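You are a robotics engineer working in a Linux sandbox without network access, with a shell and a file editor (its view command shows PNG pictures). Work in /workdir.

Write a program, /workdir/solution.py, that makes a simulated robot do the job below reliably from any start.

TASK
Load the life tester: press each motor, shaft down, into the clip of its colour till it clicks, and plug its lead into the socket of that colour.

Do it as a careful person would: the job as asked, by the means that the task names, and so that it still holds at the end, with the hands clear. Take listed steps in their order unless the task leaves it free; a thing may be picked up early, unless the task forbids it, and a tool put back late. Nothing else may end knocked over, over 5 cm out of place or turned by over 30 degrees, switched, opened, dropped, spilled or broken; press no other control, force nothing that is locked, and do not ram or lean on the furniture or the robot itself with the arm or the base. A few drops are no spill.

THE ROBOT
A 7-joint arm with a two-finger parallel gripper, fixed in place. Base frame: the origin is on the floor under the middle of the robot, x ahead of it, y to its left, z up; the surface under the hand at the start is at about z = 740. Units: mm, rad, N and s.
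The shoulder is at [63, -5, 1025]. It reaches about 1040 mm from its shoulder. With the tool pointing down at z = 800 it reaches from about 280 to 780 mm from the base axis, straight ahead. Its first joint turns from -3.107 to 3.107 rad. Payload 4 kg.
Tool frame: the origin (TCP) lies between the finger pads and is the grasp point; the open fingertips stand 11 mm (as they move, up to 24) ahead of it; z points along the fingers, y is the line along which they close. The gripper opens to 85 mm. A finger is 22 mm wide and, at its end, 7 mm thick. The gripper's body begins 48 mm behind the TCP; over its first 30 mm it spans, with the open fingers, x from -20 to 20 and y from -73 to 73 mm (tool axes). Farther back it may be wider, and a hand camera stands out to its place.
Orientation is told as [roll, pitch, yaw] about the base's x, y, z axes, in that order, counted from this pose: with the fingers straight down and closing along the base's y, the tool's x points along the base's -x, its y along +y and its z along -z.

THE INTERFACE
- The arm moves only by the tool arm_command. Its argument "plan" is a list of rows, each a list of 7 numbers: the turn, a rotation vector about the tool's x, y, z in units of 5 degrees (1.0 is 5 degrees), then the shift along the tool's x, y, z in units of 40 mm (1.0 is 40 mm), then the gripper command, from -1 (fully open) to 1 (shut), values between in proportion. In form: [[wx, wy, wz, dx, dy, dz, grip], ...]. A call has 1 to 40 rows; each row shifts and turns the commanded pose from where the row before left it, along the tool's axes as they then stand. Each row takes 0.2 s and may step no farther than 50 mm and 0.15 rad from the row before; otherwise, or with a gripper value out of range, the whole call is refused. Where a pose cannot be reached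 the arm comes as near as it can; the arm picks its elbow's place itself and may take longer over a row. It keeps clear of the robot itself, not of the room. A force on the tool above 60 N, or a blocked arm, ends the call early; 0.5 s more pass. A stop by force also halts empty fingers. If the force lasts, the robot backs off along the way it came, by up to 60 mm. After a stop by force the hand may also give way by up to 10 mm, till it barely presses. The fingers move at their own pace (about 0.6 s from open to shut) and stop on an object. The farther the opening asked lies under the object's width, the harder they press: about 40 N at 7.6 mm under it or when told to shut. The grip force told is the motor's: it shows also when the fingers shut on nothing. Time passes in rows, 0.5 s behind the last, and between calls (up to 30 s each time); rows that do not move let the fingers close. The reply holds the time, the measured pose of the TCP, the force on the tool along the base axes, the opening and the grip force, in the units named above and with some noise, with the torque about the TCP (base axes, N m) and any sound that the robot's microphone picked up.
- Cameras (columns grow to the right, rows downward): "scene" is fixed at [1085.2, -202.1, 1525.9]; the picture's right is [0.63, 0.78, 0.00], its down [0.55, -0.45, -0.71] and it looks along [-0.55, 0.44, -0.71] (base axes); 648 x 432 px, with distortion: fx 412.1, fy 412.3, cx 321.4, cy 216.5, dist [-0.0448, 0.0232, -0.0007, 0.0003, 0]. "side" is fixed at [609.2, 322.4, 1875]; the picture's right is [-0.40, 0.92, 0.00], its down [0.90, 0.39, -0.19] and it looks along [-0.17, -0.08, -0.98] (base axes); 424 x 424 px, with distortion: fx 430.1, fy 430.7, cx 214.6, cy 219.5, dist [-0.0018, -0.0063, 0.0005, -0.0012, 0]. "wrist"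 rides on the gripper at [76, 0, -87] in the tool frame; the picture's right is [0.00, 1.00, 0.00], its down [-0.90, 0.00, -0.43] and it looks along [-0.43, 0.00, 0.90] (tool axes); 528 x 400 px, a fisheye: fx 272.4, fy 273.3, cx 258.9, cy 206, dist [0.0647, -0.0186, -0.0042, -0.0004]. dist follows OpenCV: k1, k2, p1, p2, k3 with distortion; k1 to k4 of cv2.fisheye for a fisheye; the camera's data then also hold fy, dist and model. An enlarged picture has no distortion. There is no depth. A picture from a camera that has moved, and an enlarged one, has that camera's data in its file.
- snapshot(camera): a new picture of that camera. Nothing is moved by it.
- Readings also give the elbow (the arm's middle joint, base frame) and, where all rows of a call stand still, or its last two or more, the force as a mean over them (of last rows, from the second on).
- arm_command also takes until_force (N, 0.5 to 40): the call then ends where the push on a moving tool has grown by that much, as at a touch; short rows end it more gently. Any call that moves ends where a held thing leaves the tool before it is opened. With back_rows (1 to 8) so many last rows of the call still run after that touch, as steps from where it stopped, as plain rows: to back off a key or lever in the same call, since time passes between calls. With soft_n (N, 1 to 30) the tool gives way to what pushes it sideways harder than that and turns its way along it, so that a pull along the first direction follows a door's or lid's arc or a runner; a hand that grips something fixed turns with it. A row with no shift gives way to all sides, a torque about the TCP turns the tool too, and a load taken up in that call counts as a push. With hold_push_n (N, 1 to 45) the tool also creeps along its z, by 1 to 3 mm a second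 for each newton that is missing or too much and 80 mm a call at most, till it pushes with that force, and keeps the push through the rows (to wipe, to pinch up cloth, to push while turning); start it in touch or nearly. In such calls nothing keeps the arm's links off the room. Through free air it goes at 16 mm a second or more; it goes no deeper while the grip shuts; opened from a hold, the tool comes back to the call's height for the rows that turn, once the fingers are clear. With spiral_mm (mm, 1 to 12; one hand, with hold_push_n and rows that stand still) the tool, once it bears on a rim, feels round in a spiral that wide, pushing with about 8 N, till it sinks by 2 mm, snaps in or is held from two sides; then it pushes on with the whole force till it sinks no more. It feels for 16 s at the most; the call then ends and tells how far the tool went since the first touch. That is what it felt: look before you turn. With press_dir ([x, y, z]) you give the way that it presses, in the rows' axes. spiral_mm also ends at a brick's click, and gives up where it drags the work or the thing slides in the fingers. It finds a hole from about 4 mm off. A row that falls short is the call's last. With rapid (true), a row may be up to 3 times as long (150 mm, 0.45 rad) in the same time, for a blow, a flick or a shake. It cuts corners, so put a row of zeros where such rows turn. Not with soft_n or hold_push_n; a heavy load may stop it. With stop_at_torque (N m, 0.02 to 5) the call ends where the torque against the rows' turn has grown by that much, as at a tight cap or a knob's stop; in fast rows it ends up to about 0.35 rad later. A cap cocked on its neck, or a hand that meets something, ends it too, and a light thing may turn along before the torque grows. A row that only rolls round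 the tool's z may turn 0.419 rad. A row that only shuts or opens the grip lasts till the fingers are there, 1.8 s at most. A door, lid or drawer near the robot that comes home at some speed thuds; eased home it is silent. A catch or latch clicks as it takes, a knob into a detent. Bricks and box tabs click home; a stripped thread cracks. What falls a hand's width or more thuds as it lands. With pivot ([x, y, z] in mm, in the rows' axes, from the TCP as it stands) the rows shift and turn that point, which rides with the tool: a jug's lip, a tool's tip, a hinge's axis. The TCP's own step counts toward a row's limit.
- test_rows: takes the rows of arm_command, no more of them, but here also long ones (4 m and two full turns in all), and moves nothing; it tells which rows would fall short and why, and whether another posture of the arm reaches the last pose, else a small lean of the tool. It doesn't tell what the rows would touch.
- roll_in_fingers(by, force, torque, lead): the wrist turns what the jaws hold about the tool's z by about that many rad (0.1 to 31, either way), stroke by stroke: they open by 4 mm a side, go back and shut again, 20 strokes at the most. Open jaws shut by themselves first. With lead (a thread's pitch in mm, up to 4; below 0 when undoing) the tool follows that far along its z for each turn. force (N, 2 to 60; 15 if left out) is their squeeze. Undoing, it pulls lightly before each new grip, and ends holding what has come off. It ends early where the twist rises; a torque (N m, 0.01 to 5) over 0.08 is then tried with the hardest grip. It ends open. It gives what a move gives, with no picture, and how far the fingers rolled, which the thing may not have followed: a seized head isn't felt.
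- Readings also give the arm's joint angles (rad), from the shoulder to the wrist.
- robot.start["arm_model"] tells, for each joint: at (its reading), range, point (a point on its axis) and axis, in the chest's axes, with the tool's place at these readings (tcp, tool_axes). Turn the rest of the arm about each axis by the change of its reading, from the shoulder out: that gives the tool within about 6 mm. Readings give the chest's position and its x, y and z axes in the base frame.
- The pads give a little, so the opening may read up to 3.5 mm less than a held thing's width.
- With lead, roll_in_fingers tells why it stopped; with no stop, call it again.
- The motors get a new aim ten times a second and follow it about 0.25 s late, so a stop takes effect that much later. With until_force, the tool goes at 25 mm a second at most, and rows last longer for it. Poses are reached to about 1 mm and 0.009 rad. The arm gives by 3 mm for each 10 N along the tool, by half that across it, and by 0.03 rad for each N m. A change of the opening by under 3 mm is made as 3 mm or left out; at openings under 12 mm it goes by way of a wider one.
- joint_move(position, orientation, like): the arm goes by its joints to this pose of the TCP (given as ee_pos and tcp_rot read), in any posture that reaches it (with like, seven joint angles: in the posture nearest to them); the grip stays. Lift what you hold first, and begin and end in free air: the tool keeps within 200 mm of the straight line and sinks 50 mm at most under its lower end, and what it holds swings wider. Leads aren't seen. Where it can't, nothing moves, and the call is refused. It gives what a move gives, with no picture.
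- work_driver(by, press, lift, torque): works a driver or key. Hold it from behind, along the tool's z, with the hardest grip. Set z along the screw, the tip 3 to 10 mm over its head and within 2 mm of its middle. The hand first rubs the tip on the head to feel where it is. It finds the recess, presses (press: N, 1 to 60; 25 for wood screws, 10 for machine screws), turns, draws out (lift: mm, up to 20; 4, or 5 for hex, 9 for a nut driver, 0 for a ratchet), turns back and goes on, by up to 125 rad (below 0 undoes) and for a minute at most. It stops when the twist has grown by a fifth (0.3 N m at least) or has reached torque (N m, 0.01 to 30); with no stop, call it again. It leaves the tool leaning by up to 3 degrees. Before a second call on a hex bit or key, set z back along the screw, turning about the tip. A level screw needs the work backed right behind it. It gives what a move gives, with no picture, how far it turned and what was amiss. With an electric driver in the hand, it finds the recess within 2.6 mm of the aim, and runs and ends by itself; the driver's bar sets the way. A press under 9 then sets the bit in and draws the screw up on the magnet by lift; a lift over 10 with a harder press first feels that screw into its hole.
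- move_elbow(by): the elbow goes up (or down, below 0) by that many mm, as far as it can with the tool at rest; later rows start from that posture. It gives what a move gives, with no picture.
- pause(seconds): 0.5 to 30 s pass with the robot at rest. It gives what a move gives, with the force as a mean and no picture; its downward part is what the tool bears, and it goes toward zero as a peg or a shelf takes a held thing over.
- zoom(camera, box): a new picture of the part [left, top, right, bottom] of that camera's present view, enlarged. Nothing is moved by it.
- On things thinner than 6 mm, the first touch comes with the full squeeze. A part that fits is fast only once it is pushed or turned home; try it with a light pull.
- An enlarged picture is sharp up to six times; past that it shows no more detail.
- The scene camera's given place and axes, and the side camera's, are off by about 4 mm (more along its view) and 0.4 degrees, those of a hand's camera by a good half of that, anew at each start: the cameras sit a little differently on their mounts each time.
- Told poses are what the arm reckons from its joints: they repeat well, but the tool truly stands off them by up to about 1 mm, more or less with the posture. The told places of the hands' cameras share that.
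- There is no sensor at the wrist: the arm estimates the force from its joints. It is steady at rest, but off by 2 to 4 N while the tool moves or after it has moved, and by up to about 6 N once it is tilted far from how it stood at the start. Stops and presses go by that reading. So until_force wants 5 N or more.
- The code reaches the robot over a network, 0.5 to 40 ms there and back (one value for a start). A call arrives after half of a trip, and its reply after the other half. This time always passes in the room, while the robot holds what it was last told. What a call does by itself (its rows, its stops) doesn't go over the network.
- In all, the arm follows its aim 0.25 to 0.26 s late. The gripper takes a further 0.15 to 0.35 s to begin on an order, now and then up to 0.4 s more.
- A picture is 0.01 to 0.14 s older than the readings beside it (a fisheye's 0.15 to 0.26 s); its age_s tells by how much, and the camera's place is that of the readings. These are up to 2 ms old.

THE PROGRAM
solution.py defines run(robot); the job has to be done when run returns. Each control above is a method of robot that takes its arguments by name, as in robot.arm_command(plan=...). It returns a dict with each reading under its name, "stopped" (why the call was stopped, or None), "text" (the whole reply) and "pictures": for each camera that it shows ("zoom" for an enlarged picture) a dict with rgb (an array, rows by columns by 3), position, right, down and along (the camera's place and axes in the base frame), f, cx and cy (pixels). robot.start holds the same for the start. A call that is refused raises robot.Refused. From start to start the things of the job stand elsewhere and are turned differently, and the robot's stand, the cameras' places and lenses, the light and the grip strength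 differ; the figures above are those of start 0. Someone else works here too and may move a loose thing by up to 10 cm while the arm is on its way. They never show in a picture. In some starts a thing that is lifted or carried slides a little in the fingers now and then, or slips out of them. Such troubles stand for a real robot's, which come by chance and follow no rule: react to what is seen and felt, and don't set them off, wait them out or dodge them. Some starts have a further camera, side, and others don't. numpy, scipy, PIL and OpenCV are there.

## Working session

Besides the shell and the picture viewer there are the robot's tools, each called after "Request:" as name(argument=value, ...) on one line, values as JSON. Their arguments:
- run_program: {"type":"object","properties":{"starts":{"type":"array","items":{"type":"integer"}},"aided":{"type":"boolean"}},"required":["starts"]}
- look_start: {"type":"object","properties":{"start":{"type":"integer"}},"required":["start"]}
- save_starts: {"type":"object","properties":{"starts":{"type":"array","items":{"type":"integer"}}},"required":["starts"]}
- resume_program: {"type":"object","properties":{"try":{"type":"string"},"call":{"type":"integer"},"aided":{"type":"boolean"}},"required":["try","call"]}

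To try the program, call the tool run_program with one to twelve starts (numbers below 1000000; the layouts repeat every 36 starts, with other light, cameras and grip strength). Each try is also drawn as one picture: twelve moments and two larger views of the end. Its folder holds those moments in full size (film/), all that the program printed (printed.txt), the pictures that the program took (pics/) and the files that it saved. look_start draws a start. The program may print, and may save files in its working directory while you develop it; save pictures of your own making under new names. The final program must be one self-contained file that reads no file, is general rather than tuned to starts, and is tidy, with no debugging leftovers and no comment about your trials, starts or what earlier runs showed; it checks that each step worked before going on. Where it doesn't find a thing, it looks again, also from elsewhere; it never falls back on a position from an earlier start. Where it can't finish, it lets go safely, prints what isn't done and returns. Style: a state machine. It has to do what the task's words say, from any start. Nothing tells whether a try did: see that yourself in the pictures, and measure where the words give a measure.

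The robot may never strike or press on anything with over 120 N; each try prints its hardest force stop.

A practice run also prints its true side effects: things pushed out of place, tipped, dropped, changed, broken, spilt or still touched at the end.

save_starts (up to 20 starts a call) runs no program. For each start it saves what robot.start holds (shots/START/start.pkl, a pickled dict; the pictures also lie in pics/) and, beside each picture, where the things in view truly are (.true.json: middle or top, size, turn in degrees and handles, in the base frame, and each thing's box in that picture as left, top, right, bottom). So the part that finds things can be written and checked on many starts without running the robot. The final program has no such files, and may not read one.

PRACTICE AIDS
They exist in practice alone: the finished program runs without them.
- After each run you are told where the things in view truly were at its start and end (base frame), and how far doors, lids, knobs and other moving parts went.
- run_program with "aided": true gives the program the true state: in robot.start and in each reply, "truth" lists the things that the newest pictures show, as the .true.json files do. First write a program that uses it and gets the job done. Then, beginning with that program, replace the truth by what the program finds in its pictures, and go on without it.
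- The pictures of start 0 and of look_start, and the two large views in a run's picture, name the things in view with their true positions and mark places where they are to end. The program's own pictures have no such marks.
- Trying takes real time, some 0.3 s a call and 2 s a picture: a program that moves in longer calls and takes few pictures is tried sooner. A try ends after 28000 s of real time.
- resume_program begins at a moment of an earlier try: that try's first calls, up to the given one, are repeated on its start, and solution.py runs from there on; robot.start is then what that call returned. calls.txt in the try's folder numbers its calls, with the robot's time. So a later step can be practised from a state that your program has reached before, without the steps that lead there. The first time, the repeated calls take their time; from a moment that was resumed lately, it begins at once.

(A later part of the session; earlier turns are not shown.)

```bash
cd /workdir && cat src/g_job.py | head -420
```

```text
# ---------------------------------------------------------------- the job

Sighting = namedtuple("Sighting", "pose match view")
LOOSE, STANDING, SEATED, PLUGGED = range(4)
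SURVEY = [(-170, -340), (-170, 0), (-170, 340), (70, 340), (70, -340), (190, 0), (220, 300), (220, -300)]
PLUG_PLACES = [(-140, 0), (-90, 130), (-90, -130), (40, 0), (40, 150), (40, -150), (160, 0)]
# From where a plug is brought along the tester's face to brush a lead off its socket: toward the done side, and up.
DETOURS = np.array([(-36, 0), (0, 28), (36, 0)])
MOST_SETBACKS = 9


class Channel:
    """How far the motor and the plug of one colour are, and what went wrong with them."""

    def __init__(self, colour):
        self.colour, self.stage, self.sightings = colour, LOOSE, []
        self.failed, self.setbacks, self.shifts = Counter(), 0, 0
        self.twist, self.inspected, self.last_place = 0.0, False, None

    @property
    def motor(self):
        """Where its loose motor most likely lies."""
        return self.sightings[0].pose if self.stage == LOOSE and self.sightings else None

    @property
    def side(self):
        """From which side to look: another one after each setback."""
        return (0, 1.1, -1.1)[self.setbacks % 3]

    def reach(self, stage):
        self.stage, self.shifts, self.sightings = stage, 0, []
        self.failed.clear()


class Job:
    """A state machine: each state is a method that gives the next one."""

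    def __init__(self, robot):
        self.start, self.arm = robot.start, Arm(robot)
        self.channels = [Channel(colour) for colour in COLOURS]
        self.tester = self.relief = self.planner = None
        self.channel = self.shape = self.thing = self.plan = self.onward = self.held = None
        self.retreat = []

    # -------- helpers

    @property
    def colour(self):
        return self.channel.colour

    def at_stage(self, *stages):
        return [channel for channel in self.channels if channel.stage in stages]

    def look(self, point, distance, field, **how):
        """Takes a picture, and notes the things and the loose motors in it."""
        view = self.arm.look(point, distance, field, **how)
        self.relief.note(view)
        for channel in self.at_stage(LOOSE):
            kept = [old for old in channel.sightings if not view.shows(motor_bulk(old.pose, 10)).all()]
            new = [Sighting(pose, match, view) for pose, match in find_motors(view, channel.colour)
                   if match > 0.27 and self.tester.on_bench(pose([13, 0, 0]), 5)]
            channel.sightings = sorted(kept + new, key=lambda sighting: -sighting.match)
        return view

    def make_room(self, own):
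        lying = [motor_bulk(other.motor) for other in self.channels if other.motor and other is not self.channel]
        standing = [motor_bulk(self.tester.seated(other.colour)) for other in self.at_stage(STANDING, SEATED, PLUGGED)]
        self.relief.prepare(own, lying, standing)

    def hinders(self, other, channel):
        """Whether another motor lies where this channel's lead has to go."""
        return (other is not channel and other.motor is not None and other.setbacks < 3 and other.shifts < 2
                and channel.stage == LOOSE and self.tester.in_lane(channel.colour, other.motor(grid((0, 27)))).any())

    def done_side(self):
        """The side of the present clip (1 for the tester's left) where leads are least in the way of later work."""
        y = self.tester.clips[self.colour]
        to_come = [self.tester.clips[other.colour] - y for other in self.at_stage(LOOSE, STANDING, SEATED)]
        return -np.sign(sum(1 / off for off in to_come if off))

    def holding(self):
        return self.arm.width > self.plan.grip.width - 4

    def can_follow(self, *path):
        """Whether the arm can go on along a path, with room for the hand at its end."""
        spare, _ = self.arm.joints.rate([[station_of(self.arm.aim, path[0][3]), *path]], self.arm.posture)
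        room = self.relief.clearance(path[-1:], self.plan.grip.width)
        dbg('  can', spare * 10, room)  #dbg
        return spare[0] > 0 and room[0] > -2

    def let_go(self, back=35):
        """Opens the fingers and draws them back."""
        self.arm.grip(self.plan.grip.opening)
        self.arm.move(drawn_back(self.arm.station, back), step=15)

    def setback(self, why):
        """Counts a failed step against the present colour."""
        dbg('SETBACK', self.colour, why, self.arm.width)  #dbg
        self.channel.setbacks += 1
        return self.choose

    # -------- states: the tester

    def find_tester(self):
        arm, pictures = self.arm, self.start["pictures"]
        place = camera_place(View(pictures["wrist"], arm.tool(CAMERA)), arm.tool)
        arm.camera = CAMERA if place is None else place
        rows = [clip_row(View(picture)) for picture in pictures.values()]
        places = [rough_tester(row).p for row in sorted(filter(None, rows), key=lambda row: -len(row[1]))]
        places += [600 * level(bearing) + UP * (BENCH + RIM_HEIGHT) for bearing in (0, 0.5, -0.5, 1, -1)]
        while places and self.tester is None:
            view = arm.look(places.pop(0), 380, 480, side=1.4)
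            row = clip_row(view)
            if row and len(row[1]) < len(COLOURS):
                view = arm.look(rough_tester(row).p, 450, 640, side=1.0)
                row = clip_row(view)
            if row and len(row[1]) == len(COLOURS):
                self.tester = self.measure_tester(view, row)
        if self.tester is None:
            return None
        self.relief = Relief(self.tester)
        self.planner = Planner(arm.joints, self.tester, self.relief)
        side = 1 if wrap(heading_of(self.tester.pose.p) - self.tester.pose.heading) > -0.1 else -1
        self.channels.sort(key=lambda channel: -side * self.tester.clips[channel.colour])
        return self.survey

    def measure_tester(self, view, row):
        """Fits the clips in two opposite views, so that the camera's errors cancel, and reads the sockets' stripes."""
        pose, steps = rough_tester(row), np.arange(-8, 8.1)
        order = sorted(COLOURS, key=lambda colour: -pose.local(row[1][colour])[1])
        views, clips = [view, self.arm.look(pose.p, 380, 480, side=-1.4)], clips_shape(order, SLOTS)
        fits = [fit([v], clips, slide(v, clips, pose, grid(steps, steps))[0], (3, 3, 1, 0, 0, 0.02), (3, 2, 1, 0.7))
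                for v in views]
        dbg('tester', [(p.p, round(p.heading, 4), round(s, 2)) for p, s in fits])  #dbg
        good = [pose for pose, share in fits if share > 0.6]
        if not good:
            return None
        pose = upright([*np.mean([p.p[:2] for p in good], 0), BENCH + RIM_HEIGHT], heading_of(sum(p.R[:, 0] for p in good)))
        face = pose.nudged([FACE, 0, SOCKET_HEIGHT - RIM_HEIGHT, 0, 0, 0])
        view = self.arm.look(face.p, 420, 440, lean=0.6 * pose.R[:, 0])
        matches = [[slide(view, socket_shape(colour), face, grid([0], [y], steps / 2) @ pose.R.T)[1] for y in SLOTS]
                   for colour in order]
        dbg('sockets', np.array(matches).argmax(1), np.array(matches).max(1))  #dbg
        sockets = SLOTS[linear_sum_assignment(matches, maximize=True)[1]]
        return Tester(pose, dict(zip(order, SLOTS)), dict(zip(order, sockets)))

    def survey(self):
        for x, y in SURVEY[:5]:
            self.look(self.tester.pose([x, y, 10 - RIM_HEIGHT]), 420, 450)
        return self.choose

    def choose(self):
        """Finishes one channel after the other, along the row as far as the lanes before them are clear."""
        def rank(channel):
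            hindered = any(self.hinders(other, channel) for other in self.channels)
            hinders = any(self.hinders(channel, other) for other in self.channels)
            return channel.setbacks // 3 * (channel.stage != STANDING), channel.stage == LOOSE, hindered, hindered and not hinders

        hopeful = [channel for channel in self.at_stage(LOOSE, STANDING, SEATED) if channel.setbacks < MOST_SETBACKS]
        if not hopeful:
            return self.inspect
        self.channel = min(hopeful, key=rank)
        return (self.find_motor, self.turn_motor, self.find_plug)[self.channel.stage]

    # -------- taking things up

    def hover(self, refind):
        """Goes over the thing as planned and gives where it is seen from there, if it is."""
        arm, plan, was = self.arm, self.plan, self.thing.pose
        dbg('plan', self.colour, len(plan.path), round(float(plan.cost), 1), np.array(plan.grip[1:]), 'turn', round(float(plan.path[-1][3] - plan.path[0][3]), 1), 'lean', round(float(wrap(plan.path[-1][3] - self.tester.pose.heading - np.pi)), 2))  #dbg
        if not arm.go_over(plan.path[0], plan.posture):
            return None
        arm.opening = plan.grip.opening
        if not arm.move(shifted(plan.path[1], UP * 42), rest=2):
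            return None
        seen, match = refind(arm.zoom(was([plan.grip.along, 0, 0]), 85), self.colour, was)
        dbg('hover', was.local(seen.p), round(seen.p[2], 1), 'pitch', round(-seen.R[2, 0], 2), 'roll', round(roll_of(seen), 2), round(match, 2))  #dbg
        return seen if match > 0.5 * self.thing.match else None

    def take(self, seen, play=None, arc=None):
        """Grips the thing and tells whether it is held: square between the pads, if the play of its width is given."""
        arm, grip = self.arm, self.plan.grip
        grasp = seen and grasp_at(seen, grip)
        if grasp is None:
            return False
        if arc:
            arm.opening = CAGE
            arm.adjust(shifted(arc[0], UP * 20), step=6)
            arm.adjust(*arc, step=2, until_force=22)
        else:
            arm.adjust(shifted(grasp, UP * 28))
            arm.adjust(grasp, until_force=8)
        dbg('down', arm.tool.p - grasp[:3], arm.force)  #dbg
        if arm.tool.p[2] > grasp[2] + 2.5:
            return False
        self.held = arm.tool.inverse() * seen
        arm.grip(0)
        dbg('width', arm.width)  #dbg
        if play is None:
            return self.holding() and arm.width < grip.width + 13
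        across = self.held.R[:, 1]
        square = Rot.align_vectors([[0, np.sign(across[1]), 0]], [across])[0].as_matrix()
        self.held = Pose(self.held.p * [1, 0, 1], square @ self.held.R)
        return abs(arm.width - grip.width) < play

    def missed(self):
        """The grip didn't take: lets go, and makes the next try a different one."""
        self.channel.failed.update([self.plan.grip[2:]] + ["direct"] * (self.arm.opening == 0 and self.holding()))
        self.arm.grip(self.plan.grip.opening)
        return self.setback("missed")

    def see_held(self, view, furthest):
        """Finds the thing in the fingers anew; tells whether it is there with the pads not too far along it."""
        keep('held', (self.shape.paints, self.held.p, self.held.R))  #dbg
        held = self.holding() and in_fingers(view, self.shape, self.held)
        self.held = held or self.held
        dbg('reach', held and round(pads_reach(held, self.plan.grip.width), 1))  #dbg
        return bool(held) and pads_reach(held, self.plan.grip.width) < furthest

    def set_down(self, station):
        """Lowers what is held till it touches or is there, and lets go."""
        for _ in range(3):
            height = self.arm.tool.p[2]
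            if self.arm.move(station, step=10, until_force=8) or height - self.arm.tool.p[2] < 2:
                break
        self.channel.last_place = self.arm.tool(self.held.p)
        if self.channel.stage == LOOSE:
            self.channel.sightings = [Sighting(self.arm.tool * self.held, 0, None)]
        self.let_go()

    def dropped(self):
        """A carry was cut short: takes what is still held back to a free place and sets it down."""
        if self.holding():
            self.arm.move(*self.retreat[:-1], step=20, until_force=15)
        self.set_down(self.retreat[-1] if self.holding() else self.arm.station)
        return self.setback("dropped")

    def moved_aside(self):
        del self.channel.failed["direct"]
        self.channel.shifts += 1
        return self.choose if self.channel.shifts < 2 else self.setback("moved again")

    # -------- states: motors

    def find_motor(self):
        channel = self.channel
        for _ in range(4):
            if not channel.sightings:
                break
            hint = channel.sightings.pop(0).pose([12, 0, 0])
            hint[2] = BENCH + MOTOR_RADIUS
            view = self.look(hint, 290, 210, side=channel.side)
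            best = next((seen for seen in channel.sightings if seen.view is view), None)
            dbg('motor', self.colour, hint, best and (best.pose.p, round(best.match, 2)))  #dbg
            if best and best.match > 0.35 and np.linalg.norm(best.pose([12, 0, 0]) - hint) < 45:
                self.thing, self.shape, channel.last_place = best, motor_shape(self.colour), hint
                return self.plan_motor
            if not best:
                self.look(hint, 420, 400)
        return self.search_motor

    def search_motor(self):
        self.channel.sightings = []
        places = [self.tester.pose([x, y, 10 - RIM_HEIGHT]) for x, y in SURVEY]
        for place in sorted(places, key=lambda p: np.linalg.norm(p - self.arm.tool.p)):
            self.look(place, 420, 450, side=self.channel.side)
            if any(seen.match > 0.36 for seen in self.channel.sightings):
                self.channel.failed["search"] += 1
                if self.channel.failed["search"] % 3:
                    return self.find_motor
                break
        self.channel.setbacks += 1
        dbg('SETBACK', self.colour, 'not found')  #dbg
        return self.find_plug

    def plan_motor(self):
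        channel, motor = self.channel, self.thing.pose
        self.make_room(motor_bulk(motor, 1.5))
        deadlock = any(self.hinders(o, channel) for o in self.channels) and any(self.hinders(channel, o) for o in self.channels)
        direct = self.thing.match > 0.5 and not channel.failed["direct"] and not deadlock
        waiting = [other.colour for other in self.at_stage(LOOSE) if other is not channel] * deadlock
        direct = direct and self.planner.stand_motor(self.colour, motor, channel.failed, self.done_side())
        legs = direct or self.planner.shift_motor(motor, channel.failed, waiting)
        if FORCE('hoist', channel): legs = None  #dbg
        channel.failed["grasp"] += 1
        if not legs or channel.failed["grasp"] % 4 == 0:
            return self.find_plug
        self.plan, self.onward = legs
        if not self.take(self.hover(refind_motor), 1.2 if direct else None):
            return self.missed
        del channel.failed["grasp"]
        return (self.carry_motor if direct else self.lay_motor) if self.lift() else self.dropped

    def lift(self):
        """Lifts what is held till its lead hangs free, and brings it to where the second leg begins."""
        arm, path = self.arm, self.plan.path
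        self.retreat = [path[2], path[1]]
        return (arm.move(*path[2:4], until_force=10) and arm.move(path[4])
                and arm.travel(self.onward.path[0], self.onward.posture) and arm.stay(5) and self.holding())

    def lay_motor(self):
        path = self.onward.path
        self.retreat = path[2:]
        if not self.arm.move(*path[1:3], step=20, rest=1):
            return self.dropped
        self.set_down(path[3])
        return self.moved_aside

    def carry_motor(self):
        arm, path = self.arm, self.onward.path
        self.retreat = [path[2], at_height(path[2], BENCH + 20)]
        if not arm.move(*path[1:3], step=15):
            return self.dropped
        self.retreat.insert(0, path[3])
        return self.stand_motor if arm.move(path[3]) and arm.move(path[4], until_force=10, rest=2) else self.dropped

    def stand_motor(self):
        """Sets the motor into its clip's mouth."""
        arm, clip = self.arm, self.tester.clip(self.colour)
        for spiral in (4, 6, 9):
            view = arm.zoom(clip.p + UP * 20, 100)
            if not self.see_held(view, 19):
                break
            seen, share = fit([view], clips_shape([self.colour], [0]), clip, (1, 1, 0.7, 0, 0, 0), (3, 2, 1, 0.7))
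            dbg('stand', 'clip', clip.local(seen.p), round(share, 2))  #dbg

            def sunk():
                x, y, z = seen.local(arm.tool(self.held([MOTOR_BODY, 0, 0])))
                dbg('  sunk', np.array([x, y, z]), arm.force)  #dbg
                return arm.clicked or (np.hypot(x, y) < 4.5 and -10.5 < z < -3.5)

            angles = shaft_down(self.held, arm.station[3])
            over, mouth, home = (station_with(seen.p + UP * z, angles, self.held.p) for z in (48, MOTOR_BODY + 4, CAP_LOOSE))
            if not self.can_follow(over, home):
                break
            arm.listen()
            arm.adjust(over, until_force=10)
            if arm.adjust(mouth, until_force=10):
                arm.move(shifted(arm.station, -17 * UP), step=1.5, until_force=8)
            if not sunk() and self.holding():
                arm.feel(-UP, spiral)
            if sunk() and self.holding():
                self.let_go(55)
                self.channel.twist, self.channel.last_place = wrap(clip.heading - angles[0]), clip.p
                self.channel.reach(SEATED if arm.clicked else STANDING)
                return self.turn_motor
            arm.move(over, until_force=15, rest=2)
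        return self.dropped

    def turn_motor(self):
        """Takes the standing motor from above and turns the twist out of its lead."""
        arm, channel, clip = self.arm, self.channel, self.tester.clip(self.colour)
        strokes = max(int(np.ceil(abs(channel.twist) / 1.15)), 1)
        self.plan = plan = self.planner.turn_motor(self.colour, channel.twist / strokes)
        if not (plan and arm.go_over(plan.path[0], plan.posture)):
            return self.setback("can't reach the clip")
        arm.opening = plan.grip.opening
        arm.move(shifted(plan.path[1], UP * 38), rest=2)
        clip, match = in_clip(arm.zoom(clip.p + UP * 10, 85), self.colour, clip)
        dbg('in clip', self.tester.clip(self.colour).local(clip.p), round(match, 2), 'twist', round(channel.twist, 2), plan.grip[4:])  #dbg
        start, end = (on_cap(clip, CAP_LOOSE, plan.grip, station[3]) for station in plan.path[1:3])
        above = shifted(end, UP * (plan.grip.along + 5) + 7 * np.sign(plan.grip.tilt) * level(end[3]))
        arm.adjust(shifted(start, UP * 28))
        arm.adjust(start, until_force=8)
        for left in reversed(range(strokes)):
            arm.grip(0)
            dbg('width', arm.width, arm.force)  #dbg
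            if not self.holding():
                self.let_go()
                channel.reach(LOOSE)
                return self.setback("no motor in the clip")
            if FORCE('unload', channel): channel.failed["click"] = 2  #dbg
            if channel.failed["click"] > 1:
                self.held = arm.tool.inverse() * clip * stood(CAP_LOOSE)
                return self.unload_motor
            arm.adjust(end, stop_at_torque=0.8)
            arm.grip(plan.grip.opening)
            arm.adjust(start if left else above)
        channel.twist = 0.0
        return self.press_motor

    def press_motor(self):
        """Presses the motor home with the fingertips, its lead between them."""
        arm, channel = self.arm, self.channel
        arm.listen()
        arm.grip(12.5)
        arm.push(-UP, 7)
        arm.move(shifted(arm.station, UP * 5))
        self.let_go(40)
        dbg('truth', TRUTH(self.colour + ' test'), arm.clicked)  #dbg
        if channel.stage == STANDING and not arm.clicked:
            channel.failed["click"] += 1
            return self.setback("no click")
        channel.reach(max(channel.stage, SEATED))
        return self.choose

    def unload_motor(self):
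        """Pulls at a motor that gives no click: it is either fast already, or is laid down for a new try."""
        arm = self.arm
        if not (arm.move(shifted(arm.station, UP * 45), step=3, until_force=35) and self.holding()):
            self.let_go()
            self.channel.reach(SEATED)
            return self.choose
        self.channel.reach(LOOSE)
        before = shifted(arm.station, -110 * self.tester.pose.R[:, 0])
        self.retreat = [before, at_height(before, BENCH + 20)]
        return self.dropped

    # -------- states: plugs

    def find_plug(self):
        """Looks round the motor for its plug."""
        channel, clip = self.channel, self.tester.clip(self.colour)
        around = channel.last_place if channel.stage == LOOSE and channel.last_place is not None else clip.p
        for x, y in PLUG_PLACES:
            hint = Pose([*around[:2], BENCH + 6], clip.R)([x, y, 0])
            for _ in range(2):
                lean = 0.35 * level(heading_of(clip.p - hint) + channel.side)
```

```bash
cd /workdir && cat src/g_job.py | tail -n +421; cat src/z_log.py
```

```text
                view = self.look(hint, 290, 200 + 30 * (channel.setbacks % 3), side=channel.side, lean=lean)
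                found = (one for one in find_plugs(view, self.colour) if self.tester.on_bench(one[0]([BAND, 0, 0]), -8))
                pose, match = next(found, (None, 0))
                dbg('plug', self.colour, pose and (clip.local(pose.p), round(wrap(pose.heading - clip.heading - np.pi), 2), round(roll_of(pose), 2)), round(match, 2))  #dbg
                if match < 0.35:
                    break
                if match > 0.45 and np.linalg.norm(pose.p - hint) < 70:
                    self.thing, self.shape = Sighting(pose, match, view), plug_shape(self.colour)
                    self.make_room(plug_bulk(pose, 3))
                    return self.hoist_motor if channel.stage == LOOSE else self.plan_plug
                hint = pose.p
        return self.setback("plug not found")

    def hoist_motor(self):
        """Lifts a motor that the fingers can't get at by its plug."""
        legs = self.planner.hoist_motor(self.thing.pose, self.channel.failed)
        if not legs:
            return self.setback("no way to take it")
        self.plan, self.onward = legs
        if not self.take(self.hover(refind_plug)):
            return self.missed
        return self.lay_motor if self.lift() else self.dropped

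    def plan_plug(self):
        """Takes the plug by its narrow sides where that can be done, else in any way to lay it in the open."""
        channel, plug = self.channel, self.thing.pose
        direct = not channel.failed["direct"] and self.planner.insert_plug(self.colour, plug, channel.failed, self.done_side())
        self.plan = direct or self.planner.shift_plug(self.colour, plug, channel.failed)
        if not self.plan:
            del channel.failed["direct"]
            return self.setback("no way to take the plug")
        seen, arc = self.hover(refind_plug), None
        ends = grid((-25, PLUG_NOSE))
        if seen and self.thing.view and np.linalg.norm(seen(ends) - plug(ends), axis=1).max() > 12:
            self.thing = Sighting(seen, self.thing.match, None)
            self.make_room(np.vstack([plug_bulk(seen, 3), plug_bulk(plug, 3)]))
            return self.plan_plug
        if not direct:
            return self.shift_plug if self.take(seen) else self.missed
        if seen and abs(roll_of(seen)) > 0.25 and seen.p[2] < BENCH + 14 and abs(seen.R[2, 0]) < 0.3:
            seen, arc = self.planner.roll_in(seen, self.plan.grip, channel.failed["roll"] % 2)
            channel.failed.update(["roll"] + ["direct"] * (not seen))
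            dbg('roll in', bool(seen))  #dbg
        return self.carry_plug if self.take(seen, 0.9, arc) else self.missed

    def lift_plug(self, *back):
        """Draws the plug off what it may lean on, and lifts it; `back` is the way that will lead back here."""
        grasp, clear = self.plan.path[1:3]
        self.retreat = [*back, clear, at_height(clear, BENCH + 25)]
        return self.arm.move(shifted(self.arm.station, (clear - grasp)[:3] * [0.2, 0.2, 0]), clear, until_force=8)

    def shift_plug(self):
        if not (self.lift_plug() and self.arm.move(self.plan.path[3], step=15, rest=1)):
            return self.dropped
        self.set_down(self.plan.path[4])
        return self.moved_aside

    def carry_plug(self):
        arm, path = self.arm, self.plan.path
        if self.lift_plug(path[3]) and arm.move(path[3], step=15, rest=1) and arm.move(path[4], until_force=8, rest=2):
            return self.insert_plug
        return self.dropped

    def insert_plug(self):
        arm, failed, socket = self.arm, self.channel.failed, self.tester.socket(self.colour)
        way = socket.R[:, 0]
        for spiral in (0, 4, 7):
            view = arm.zoom(socket([-12, 0, 3]), 85)
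            if not self.see_held(view, -1.5):
                break
            seen, share = fit([view], socket_shape(self.colour), socket, (1, 1.5, 0.2, 0, 0, 0.003), (3, 2, 1, 0.7))
            dbg('insert', 'socket', socket.local(seen.p), round(share, 2), 'lead', lead_before(view, seen))  #dbg

            def at(x, y=0, z=0):
                return station_with(seen([x, y, z]), nose_level(self.held, socket.heading + np.pi), self.held.p)

            def depth():
                dbg('  entered', seen.local(arm.tool(self.held([8, 0, 0]))), arm.force)  #dbg
                return seen.local(arm.tool(self.held([PLUG_NOSE, 0, 0])))[0]

            if not self.can_follow(at(-18), at(-12)):
                break
            arm.listen()
            arm.adjust(at(-18))
            if failed["click"] or lead_before(view, seen):
                y, z = DETOURS[failed["detour"] % len(DETOURS)] * [self.done_side() or 1, 1]
                failed["detour"] += 1
                arm.adjust(at(-40), at(-40, y, z), at(-11, y, z), at(-11, -0.3 * y, -0.3 * z), at(-11), step=8, until_force=8)
                arm.zoom(socket([-12, 0, 3]), 85)  #dbg
            arm.adjust(at(-12))
            arm.move(shifted(arm.station, 14 * way), step=1.5, until_force=8)
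            if (depth() < 1.5 or spiral) and not arm.clicked:
                arm.feel(way, spiral or 3)
            if depth() > 1:
                arm.push(way, 6)
                if arm.clicked:
                    return self.plugged
                failed["click"] += 1
                if failed["click"] % 3 == 0:
                    return self.push_plug
            arm.move(at(-18), step=10, rest=2)
        return self.dropped

    def push_plug(self):
        """Pushes a plug that slides in the pads home from behind, its lead between the fingertips."""
        arm, socket = self.arm, self.tester.socket(self.colour)
        way, grip = socket.R[:, 0], self.plan.grip._replace(along=-30, bite=8)
        arm.grip(22)
        if arm.move(grasp_at(socket, grip), step=4, until_force=8):
            arm.zoom(socket([-12, 0, 3]), 85)  #dbg
            arm.grip(6)
            if not arm.move(shifted(arm.station, 16 * way), step=1.5, until_force=8):
                arm.push(way, 6)
            arm.move(shifted(arm.station, -3 * way))
        if arm.clicked:
            return self.plugged
        self.let_go()
        return self.setback("no click")

    def plugged(self):
        self.let_go()
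        dbg('truth', TRUTH(self.colour + '-'), self.arm.heard)  #dbg
        self.channel.reach(PLUGGED)
        return self.choose

    # -------- states: the end

    def inspect(self):
        """Looks at each finished channel once more, and takes up what has worked loose."""
        self.channel = channel = next((one for one in self.at_stage(PLUGGED) if not one.inspected), None)
        if channel is None:
            self.arm.rise()
            return None
        clip, socket = self.tester.clip(self.colour), self.tester.socket(self.colour)
        for side in (0, 1.1, -1.1):
            view = self.arm.look(socket([10, 0, 25]), 250, 130, side=side, lean=0.6 * clip.R[:, 0])
            seen, motor_match = in_clip(view, self.colour, clip)
            gap, match = in_socket(view, self.colour, Pose(socket.p + seen.p - clip.p, socket.R))
            dbg('seen', self.colour, round(motor_match, 2), round(gap, 1), round(match, 2))  #dbg
            if match > 0.2 and gap < 2.5:
                break
        else:
            channel.reach(SEATED)
            return self.setback("plug out")
        channel.inspected = True
        return self.turn_motor if self.arm.heard["pop"] or motor_match < 0.4 else self.inspect


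def run(robot):
    job = Job(robot)
    state = job.find_tester
    while state:
        dbg('>', state.__name__)  #dbg
        state = state()
    for channel in job.channels:
        if channel.stage < SEATED:
            print(f"Not done: the {channel.colour} motor is not home in its clip.")
        if channel.stage < PLUGGED:
            print(f"Not done: the {channel.colour} lead is not plugged in.")


import pickle as _pk, traceback as _tb
_LOG=[]; _TXT=[]
np.set_printoptions(precision=1,suppress=True,linewidth=250,legacy='1.25')
_KEEP=[]; _FORCED=set()
FORCING={}
def keep(*a): _KEEP.append((len(_LOG)-1,*a))
def FORCE(what,ch):
    if ch.colour in FORCING.get(what,()) and (what,ch.colour) not in _FORCED: _FORCED.add((what,ch.colour)); dbg('FORCED',what); return True
def dbg(*a): _TXT.append(f'[{len(_LOG)-1}] '+' '.join(str(x) for x in a))
class _Spy:
    def __init__(s,r): s.r=r; s.start=r.start; s.Refused=r.Refused; _LOG.append(('start',{},_strip(r.start)))
    def __getattr__(s,name):
        def call(**kw):
            try: out=getattr(s.r,name)(**kw)
            except s.r.Refused as e:
                _LOG.append((name,kw,'REFUSED '+str(e))); dbg('REFUSED',name,str(e)[:150]); raise
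            _LOG.append((name,kw,_strip(out)))
            ex=[l for l in out.get('text','').split('\n') if l.startswith(('heard','stopped')) or 'out of reach' in l]
            if ex: dbg('  !',' | '.join(ex).replace('; the commanded pose is now the measured one',' (=)')[:200])
            return out
        return call
def _strip(r):
    r=dict(r)
    if 'pictures' in r: r['pictures']={k:dict(p,rgb=cv2.imencode('.png',np.asarray(p['rgb'],np.uint8))[1]) for k,p in r['pictures'].items()}
    return r
_run=run
def run(robot):
    s=_Spy(robot)
    try: _run(s)
    except Exception: dbg(_tb.format_exc()); print('CRASH',_tb.format_exc()[-300:])
    finally:
        _pk.dump(_LOG,open('log.pkl','wb')); _pk.dump(_KEEP,open('keep.pkl','wb')); open('log.txt','w').write('\n'.join(_TXT)+'\n')
        print('calls',len(_LOG),'setbacks',[t.split('SETBACK ')[1] for t in _TXT if 'SETBACK' in t][:12])
def TRUTH(name):
    for n,kw,r in _LOG[::-1]:
        if isinstance(r,dict) and r.get('truth'):
            return [(t['centre'],t.get('yaw')) for t in r['truth'] if t['name'].startswith(name)]
```

```bash
cd /workdir && cat src/f_plan.py
```

```text
# ---------------------------------------------------------------- the bench

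class Tester:
    """The tester's pose, and where along it the clip and the socket of each colour are."""

    def __init__(self, pose, clips, sockets):
        self.pose, self.clips, self.sockets = pose, clips, sockets

    def clip(self, colour):
        return self.pose.nudged([0, self.clips[colour], 0, 0, 0, 0])

    def socket(self, colour):
        return self.pose.nudged([FACE, self.sockets[colour], SOCKET_HEIGHT - RIM_HEIGHT, 0, 0, 0])

    def seated(self, colour):
        return self.clip(colour) * stood(CAP_HOME)

    def in_lane(self, colour, points):
        """Which points lie on the strip before a clip where its lead is to be laid."""
        x, y, _ = np.moveaxis(self.clip(colour).local(points), -1, 0)
        return (-225 < x) & (x < FACE) & (np.abs(y) < 55)

    def distance(self, points):
        """How far from its case these points lie, seen from above; below 0 over it."""
        (x, y, _), local = CASE, self.pose.local(points)
        return np.maximum(np.abs(local[..., 0] - np.mean(x)) - np.ptp(x) / 2, np.abs(local[..., 1]) - y[1])

    def on_bench(self, point, margin):
        return (np.abs(self.pose.local(point)[:2]) < (370, 620)).all() and self.distance(point) > margin

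    @property
    def parts(self):
        return [self.pose(block(*CASE))] + [self.clip(colour)(CLIP) for colour in COLOURS]


class Relief:
    """How high things stand over the bench round the tester, as the pictures last showed it."""

    CELL, SIZE, CORNER = 2.0, (380, 640), (-400, -640, -RIM_HEIGHT)
    FOOT, PLUG, RACK, MOTOR, BIN = 6, 13, 21, 26, 85

    def __init__(self, tester):
        self.tester, self.frame = tester, tester.pose.nudged([*self.CORNER, 0, 0, 0])
        self.cells = self.frame(self.CELL * grid(*map(range, self.SIZE))).reshape(*self.SIZE, 3)
        self.heights, self.leads = np.zeros(self.SIZE), np.zeros(self.SIZE, np.float32)
        self.layers = []

    def pixels(self, points):
        return self.frame.local(points)[..., 1::-1] / self.CELL

    def read(self, image, points):
        return View.sample(image, self.pixels(points))

    def footprint(self, corners):
        mask = np.zeros(self.SIZE, np.uint8)
        return cv2.fillConvexPoly(mask, cv2.convexHull((16 * self.pixels(corners)).astype(np.int32)), 1, shift=4) > 0

    def note(self, view):
        def wide(mask, size):
            return cv2.morphologyEx(np.uint8(mask), cv2.MORPH_OPEN, view.disc(size))

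        corners = self.pixels(view.at_height(grid((0, view.size[0]), (0, view.size[1]))[:, :2], BENCH))
        low, high = (np.clip(end, 0, self.SIZE[::-1]).astype(int) for end in (corners.min(0), corners.max(0)))
        if (high <= low).any():
            return
        window = np.s_[low[1]:high[1], low[0]:high[0]]
        cells = self.cells[window]
        hidden = cv2.dilate(view.mask_of(self.tester.parts) | view.hand_mask, view.disc(5))
        white, bright = view.paint("white") > 0.5, np.max([view.paint(colour) for colour in HUES], 0) > 0.5
        kinds = {self.FOOT: wide(view.paint("black") > 0.6, 5), self.PLUG: wide(white, 6), self.RACK: wide(white, 20),
                 self.MOTOR: wide(bright, 4.5), self.BIN: wide(bright, 28)}
        heights = [height * view.sample(mask & (hidden == 0), view.project(cells + UP * min(height - 2, 20)))
                   for height, mask in kinds.items()]
        seen = view.shows(cells) & (view.sample(hidden, view.project(cells)) == 0)
        self.heights[window][seen] = np.max(heights, 0)[seen]
        self.leads[window][seen] = view.sample(view.paint("lead"), view.project(cells + UP * 3))[seen] > 0.4

    def prepare(self, own, motors, seated):
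        """Works out the distances to all that stands about, but for the thing with the corners `own`."""
        heights = self.heights.copy()
        for corners in motors:
            heights[self.footprint(corners)] = self.MOTOR
        heights[self.footprint(own)] = 0
        for corners in self.tester.parts + seated:
            mask = self.footprint(corners)
            heights[mask] = np.maximum(heights[mask], round(corners[:, 2].max() - BENCH))
        self.layers = []
        for height in np.unique(heights)[1:]:
            outside, inside = (cv2.distanceTransform(np.uint8(mask), cv2.DIST_L2, 3)
                               for mask in (heights < height, heights >= height))
            self.layers.append((height, (outside - inside - np.sign(outside - inside) / 2) * self.CELL))

    def clearance(self, stations, opening):
        """How much room the hand has at each station; room below it counts double."""
        stations = np.array(stations)
        points = hand_points(opening) @ axes_at(stations).transpose(0, 2, 1) + stations[:, None, :3]
        pixels, z = self.pixels(points), points[..., 2] - BENCH
        gaps = [np.maximum(View.sample(distances, pixels), 2 * (z - height)).min(1) for height, distances in self.layers]
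        return np.min(gaps + [2 * z.min(1) + 2], 0)

    def room(self, points):
        """The distance from each of a table of points to the nearest thing."""
        return self.read(self.layers[0][1], points)

    def lead_side(self, motor):
        """To which side a lying motor's lead bends from the cap: from -1 (right) to 1 (left)."""
        left, right = (self.read(self.leads, motor(grid(np.arange(-24, 27, 2), side * np.arange(9, 28, 2)))[None]).sum()
                       for side in (1, -1))
        return np.clip((left - right) / 20, -1, 1)

    def leads_under(self, stations, opening, width):
        """About how many mm of lead lie under the fingertips as they close at each station."""
        sweep = grid(np.arange(-11, 11.1, 2), np.r_[-opening / 2 - 6:-width / 2:2, opening / 2 + 6:width / 2:-2], [fingertip(width) - 2])
        stations = np.array(stations)
        return 1.3 * self.read(self.leads, sweep @ axes_at(stations).transpose(0, 2, 1) + stations[:, None, :3]).sum(1)


# ---------------------------------------------------------------- planning

# A grip names where the pads' ends reach to along a thing, how far they go past its axis, and the tool's angles to it.
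Grip = namedtuple("Grip", "width opening along bite skew roll tilt")
Plan = namedtuple("Plan", "cost grip path posture")
ROOM = 2.0
# An opening in which a flat plug has room, but can't roll.
CAGE = 17.0
# All grips that will do for moving a thing, with their costs.
MOTOR_GRIPS = [(2.5 * abs(skew) + 3 * abs(roll) + abs(tilt) + 0.05 * abs(along - 25) + 0.03 * (38 - opening),
                Grip(2 * MOTOR_RADIUS, opening + 14 * abs(skew), along, 6, skew + side, roll, tilt))
               for skew, side, roll, tilt, along, opening
               in product((0, -0.5, 0.5), (0, np.pi), (0, -0.25, 0.25), (0, -0.4, 0.4, -0.75, 0.75), (19, 25, 33), (38, 32))]
PLUG_GRIPS = [(abs(tilt) + 2 * abs(skew) + 0.05 * abs(along) + 0.05 * (27 - opening),
               Grip(PLUG_WIDTH, opening, along, 3, skew + side, 0, tilt))
              for side, skew, tilt, along, opening
              in product((0, np.pi), (0, -0.4, 0.4), (0, -0.4, 0.4, -0.75, 0.75), (0, -10, 12), (27, 21))]


def grasp_at(thing, grip):
    """The station for this grip on a lying thing, or None where the bench is in the way."""
    frame = Rot.from_euler("ZY", [thing.heading, -np.arcsin(thing.R[2, 0])]).as_matrix()
    R, untilted = (frame @ axes_at([0, 0, 0, grip.skew, grip.roll, tilt]) for tilt in (grip.tilt, 0))
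    ahead, down = untilted[:, 0] * np.sign(np.cos(grip.skew)), untilted[:, 2]
    tip = np.array([(x, 0, fingertip(grip.width) + z) for x, z in PAD_TIP]) @ R.T
    place = thing([grip.along, 0, 0]) - ahead * (tip @ ahead).max() + down * (grip.bite - (tip @ down).max())
    lowest = min((hand_points(width) @ R[2]).min() for width in (grip.width, grip.opening)) + place[2]
    back = max(BENCH + 2.8 - lowest, 0) / -down[2]
    return station_of(Pose(place - back * down, R), thing.heading + grip.skew) if grip.bite - back > 1.5 else None


def on_cap(clip, height, grip, heading):
    """The station for a grip on the cap of a motor that stands so high."""
    return station_with(clip.p + UP * (height - grip.along), (heading, 0, grip.tilt), [0, 0, fingertip(grip.width)])


def approach(grasp):
    return [at_height(grasp, TRAVEL_HEIGHT + 40 * abs(np.sin(grasp[5]))), grasp]


def windings(start, heading):
    """The ways to turn from one heading to another, by at most about two thirds of a turn."""
    short = wrap(heading - start)
    return [start + by for by in (short, short - np.sign(short) * 2 * np.pi) if abs(by) < 4.4]


def pads_reach(held, width):
    """How far along a held thing the pads reach."""
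    points = held.local(pads_shape(width).edges[0])
    return points[np.abs(points[:, 2]) < 24, 0].max(initial=-np.inf)


def shaft_down(held, heading):
    """The tool's angles that stand a held motor on its shaft."""
    return heading, 0, np.arctan2(-held.R[0, 0], held.R[2, 0])


def nose_level(held, heading):
    """The tool's angles that hold a plug level, with the camera behind it."""
    return heading, 0, np.arctan2(-held.R[2, 0], -held.R[0, 0])


class Planner:
    """Chooses grips and paths that keep clear of things and within the arm's reach."""

    def __init__(self, joints, tester, relief):
        self.joints, self.tester, self.relief = joints, tester, relief

    def grasps(self, thing, grips, failed):
        """Of these grips, those that have room: each with its cost and station, the cheapest first."""
        options = [(cost, grip, grasp_at(thing, grip)) for cost, grip in grips]
        options = [option for option in options if option[2] is not None]
        rated = []
        for opening in {grip.opening for _, grip, _ in options}:
            costs, some, stations = zip(*(option for option in options if option[1].opening == opening))
            rooms = self.relief.clearance(stations, opening)
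            leads = self.relief.leads_under(stations, opening, some[0].width)
            rated += [(cost + 0.3 * max(7 - room, 0) + 0.03 * lead + 2 * failed[grip[2:]], grip, station)
                      for cost, grip, station, room, lead in zip(costs, some, stations, rooms, leads) if room > ROOM]
        return sorted(rated, key=lambda option: option[0])

    def best(self, options):
        """The cheapest of these (cost, grip, path) that the arm can follow."""
        options = sorted(options, key=lambda option: option[0])[:120]
        for k in range(0, len(options), 40):
            spare, postures = self.joints.rate([path for _, _, path in options[k:k + 40]])
            plans = [Plan(cost + 6 * max(0.35 - left, 0), grip, path, posture)
                     for (cost, grip, path), left, posture in zip(options[k:], spare, postures) if left > SPARE]
            if plans:
                return min(plans, key=lambda plan: plan.cost)
        return None

    def carry_height(self, place):
        """A height at which the hanging plug clears what may lie on the way from or to a place."""
        return BENCH + (350 if self.tester.pose.local(place)[0] > -120 else 290)

    def pick_up(self, grasps):
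        """The best way to take a motor by one of these grasps and to lift it till its plug hangs free."""
        options = []
        for (cost, grip, grasp), lean in product(grasps, (1, 0)):
            inward = -0.2 * ramp(np.linalg.norm(grasp[:2]), 600, 950) * grasp[:3] * [1, 1, 0]
            free = at_height(shifted(grasp, inward), BENCH + 270) * [1, 1, 1, 1, lean, lean]
            path = [*approach(grasp), shifted(grasp, UP * 70), free, at_height(free, self.carry_height(grasp[:3]) + 10)]
            options.append((cost + 0.3 * (1 - lean), grip, path))
        return self.best(options)

    def to_clip(self, colour, grip, held, side):
        """Lays the plug flat before the tester, then swings the motor upright over its clip, best leaning to that side."""
        clip, options = self.tester.clip(colour), []
        for lean in (-1.3, -1.05, -0.8, 0.8, 1.05, 1.3):
            laying, standing = (clip.heading, 0, 0), shaft_down(held, clip.heading + lean - np.sign(lean) * np.pi)
            stops = [(-200, self.carry_height(clip.p) - clip.p[2], laying), (-200, 155, laying), (-100, 75, laying),
                     (-30, 75, standing), (0, 52, standing), (0, CAP_LOOSE, standing)]
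            path = [station_with(clip([x, 0.0006 * x * self.tester.clips[colour], z]), angles, held.p) for x, z, angles in stops]
            options.append((1.5 * abs(abs(lean) - 1.05) + max(-np.sign(lean) * side, 0), grip, path))
        rooms = self.relief.clearance([path[-1] for _, _, path in options], grip.opening)
        return self.best([option for option, room in zip(options, rooms) if room > ROOM + 1])

    def by_the_cap(self, motor, tilt, failed):
        grips = [(2 * abs(tilt - 0.72) + 0.03 * (38 - opening), Grip(2 * MOTOR_RADIUS, opening, 16, 8.8, 0, 0, tilt))
                 for opening in (38, 32)]
        return self.pick_up(self.grasps(motor, grips, failed))

    def stand_motor(self, colour, motor, failed, done_side):
        """The two legs that bring a motor to its clip, where a bend of its lead has to face the front."""
        side = 0.8 * done_side - 3 * self.relief.lead_side(motor)
        dbg('lead side', round(float(self.relief.lead_side(motor)), 2), done_side)  #dbg
        takes = filter(None, (self.by_the_cap(motor, tilt, failed) for tilt in (0.55, 0.72, 0.88)))
        legs = [(take, self.to_clip(colour, take.grip, pose_at(take.path[1]).inverse() * motor, side)) for take in takes]
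        return min((pair for pair in legs if pair[1]), key=lambda pair: pair[0].cost + pair[1].cost, default=None)

    def turn_motor(self, colour, stroke):
        """Takes a standing motor from above, with its lead between the fingers, and turns it by a stroke."""
        clip, options = self.tester.clip(colour), []
        for tilt, side in product((0, 0.15, 0.3), (0, np.pi)):
            grip = Grip(2 * MOTOR_RADIUS, 36, 12, 0, side, 0, tilt * np.cos(side))
            start, end = (on_cap(clip, CAP_LOOSE, grip, clip.heading + side + by) for by in (-stroke / 2, stroke / 2))
            options.append((4 * tilt + 0.2 * side, grip, [*approach(start), end]))
        return self.best(options)

    def free_places(self, near, waiting):
        """Level poses on the bench that leave room for a motor and its lead, with their costs."""
        places = self.tester.pose(grid(np.arange(-190, 70, 30), np.arange(-440, 441, 40), [MOTOR_RADIUS - RIM_HEIGHT]))
        poses = [upright(p, heading_of(p) + side) for p in places for side in (-2.0, -1.5, 1.5, 2.0)
                 if 400 < np.linalg.norm(p[:2]) < 640]
        around, behind = (np.array([pose(strip) for pose in poses])
                          for strip in (grid((-30, 0, 30), (-20, 0, 20)), grid(np.arange(-190, -40, 20), (-10, 10))))
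        rooms = np.minimum(self.relief.room(around).min(1), self.tester.distance(around).min(1) - 25)
        leads = cv2.blur(self.relief.leads, (13, 13))
        costs = (0.1 * np.maximum(35 - rooms, 0) + 0.06 * np.maximum(15 - self.relief.room(behind).min(1), 0)
                 + 3 * self.relief.read(leads, around).sum(1) + self.relief.read(leads, behind).sum(1)
                 + 0.002 * np.linalg.norm(around[:, 4] - near, axis=1)
                 + 0.05 * np.maximum(-270 - self.tester.pose.local(behind)[..., 0].min(1), 0)
                 + 1.5 * np.any([self.tester.in_lane(other, around) for other in waiting] + [around[..., 2] < 0], (0, 2)))
        good = (k for k in np.argsort(costs)[:20] if self.by_the_cap(poses[k], 0.72, Counter()))
        return [(costs[k], poses[k]) for k in list(islice(good, 6)) or np.argsort(costs)[:6]]

    def shift(self, thing, grips, failed, waiting, facing, stops):
        """The two legs that take a thing in any way and lay its motor down in the open, with the lead drawn out.

        The thing is to face so far from the motor's heading, and comes down by these stops: along that heading, and in height.
        """
        grasps = self.grasps(thing, grips, failed)
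        take = self.pick_up([next(o for o in grasps if o[1][4:] == angles) for angles in {grip[4:] for _, grip, _ in grasps}])
        if not take:
            return None
        held, options = pose_at(take.path[1]).local(thing.p), []
        for (cost, place), lean in product(self.free_places(thing.p, waiting), (1, 0)):
            angles = np.array([place.heading + facing + take.grip.skew, *take.path[1][4:]])
            path = [station_with(place([x, 0, z - MOTOR_RADIUS]), angles * [1, share, share], held)
                    for (x, z), share in zip([(stops[0][0], self.carry_height(place.p) - BENCH), *stops], (lean, lean, 1, 1))]
            options.append((cost + 0.3 * (1 - lean), take.grip, path))
        put = self.best(options)
        return put and (take, put)

    def shift_motor(self, motor, failed, waiting):
        return self.shift(motor, MOTOR_GRIPS, failed, waiting, 0, [(-130, 200), (0, 24), (0, MOTOR_RADIUS)])

    def hoist_motor(self, plug, failed):
        return self.shift(plug, PLUG_GRIPS, failed, [], np.pi, [(-20, 240), (-190, 30), (-190, 8)])

    def drawn_clear(self, grasp, lift):
        """A station so far over the grasp on a plug, and well off the tester's face."""
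        return shifted(grasp, UP * lift - self.tester.pose.R[:, 0] * max(50 - self.tester.distance(grasp[:3]), 0))

    def insert_plug(self, colour, plug, failed, loop_side):
        """Takes a plug from above and turns it toward its socket, best with its lead looping to that side."""
        socket, options = self.tester.socket(colour), []
        grips = [(2 * abs(tilt) + 0.05 * (27 - opening), Grip(PLUG_WIDTH, opening, -5, 3.2, np.pi, 0, tilt))
                 for tilt in (0, -0.2, -0.4) for opening in (27, 21)]
        for cost, grip, grasp in self.grasps(plug, grips, failed):
            held = pose_at(grasp).inverse() * plug
            for heading in windings(grasp[3], socket.heading + np.pi):
                ends = [station_with(socket([x, 0, z]), nose_level(held, heading), held.p)
                        for x, z in ((-55, 8), (-18, 0), (0, 0))]
                price = 0.3 * abs(heading - grasp[3]) + 1.2 * ((heading - grasp[3]) * loop_side < -1)
                options.append((cost + price, grip, [*approach(grasp), self.drawn_clear(grasp, 30), *ends]))
        return self.best(options)

    def roll_in(self, plug, grip, other_way):
        """An arc in which a pad's corner presses a rolled plug flat between the pads, and how it then lies."""
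        left, upper = level(plug.heading + np.pi / 2), plug.R[:, 1] * np.sign(plug.R[2, 1])
        lean = np.arctan2(upper @ left, upper[2])
        sides = np.copysign(1, lean) * np.array([1, -1] if abs(lean) < 0.3 else [1])
        for side in sides[::-1] if other_way else sides:
            way = side * left
            pivot = plug.p * [1, 1, 0] + UP * BENCH + way * (5.5 * np.cos(lean) - 7.5 * np.sin(side * lean))
            flat = upright(pivot + 6 * way + UP * PLUG_HEIGHT / 2, plug.heading)
            corner = [16 * (way * np.sin(angle) + UP * np.cos(angle)) for angle in np.linspace(side * lean - 0.35, 1.12, 8)]
            arc = [shifted(grasp_at(flat, grip), at - corner[-1]) for at in corner]
            if self.relief.clearance(arc, CAGE).min() > 0:
                return flat, arc
        return None, None

    def shift_plug(self, colour, plug, failed):
        """Takes a plug in any way and lays it down in the open before its socket."""
        options, places = [], self.tester.socket(colour)(grid((-110, -85), (0, -25, 25)))
        place = places[self.relief.room(places[None]).clip(0, 35).argmax()]
        for cost, grip, grasp in self.grasps(plug, PLUG_GRIPS, failed)[:30]:
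            held = pose_at(grasp).local(plug([-10, 0, 0]))
            for heading in windings(grasp[3], self.tester.pose.heading + np.pi + grip.skew):
                end = station_with([*place[:2], BENCH + 9], (heading, *grasp[4:]), held)
                clear = self.drawn_clear(grasp, max(25, BENCH + 60 - grasp[2]))
                path = [*approach(grasp), clear, at_height(end, clear[2]), end]
                options.append((cost + 0.3 * abs(heading - grasp[3]), grip, path))
        return self.best(options)
```

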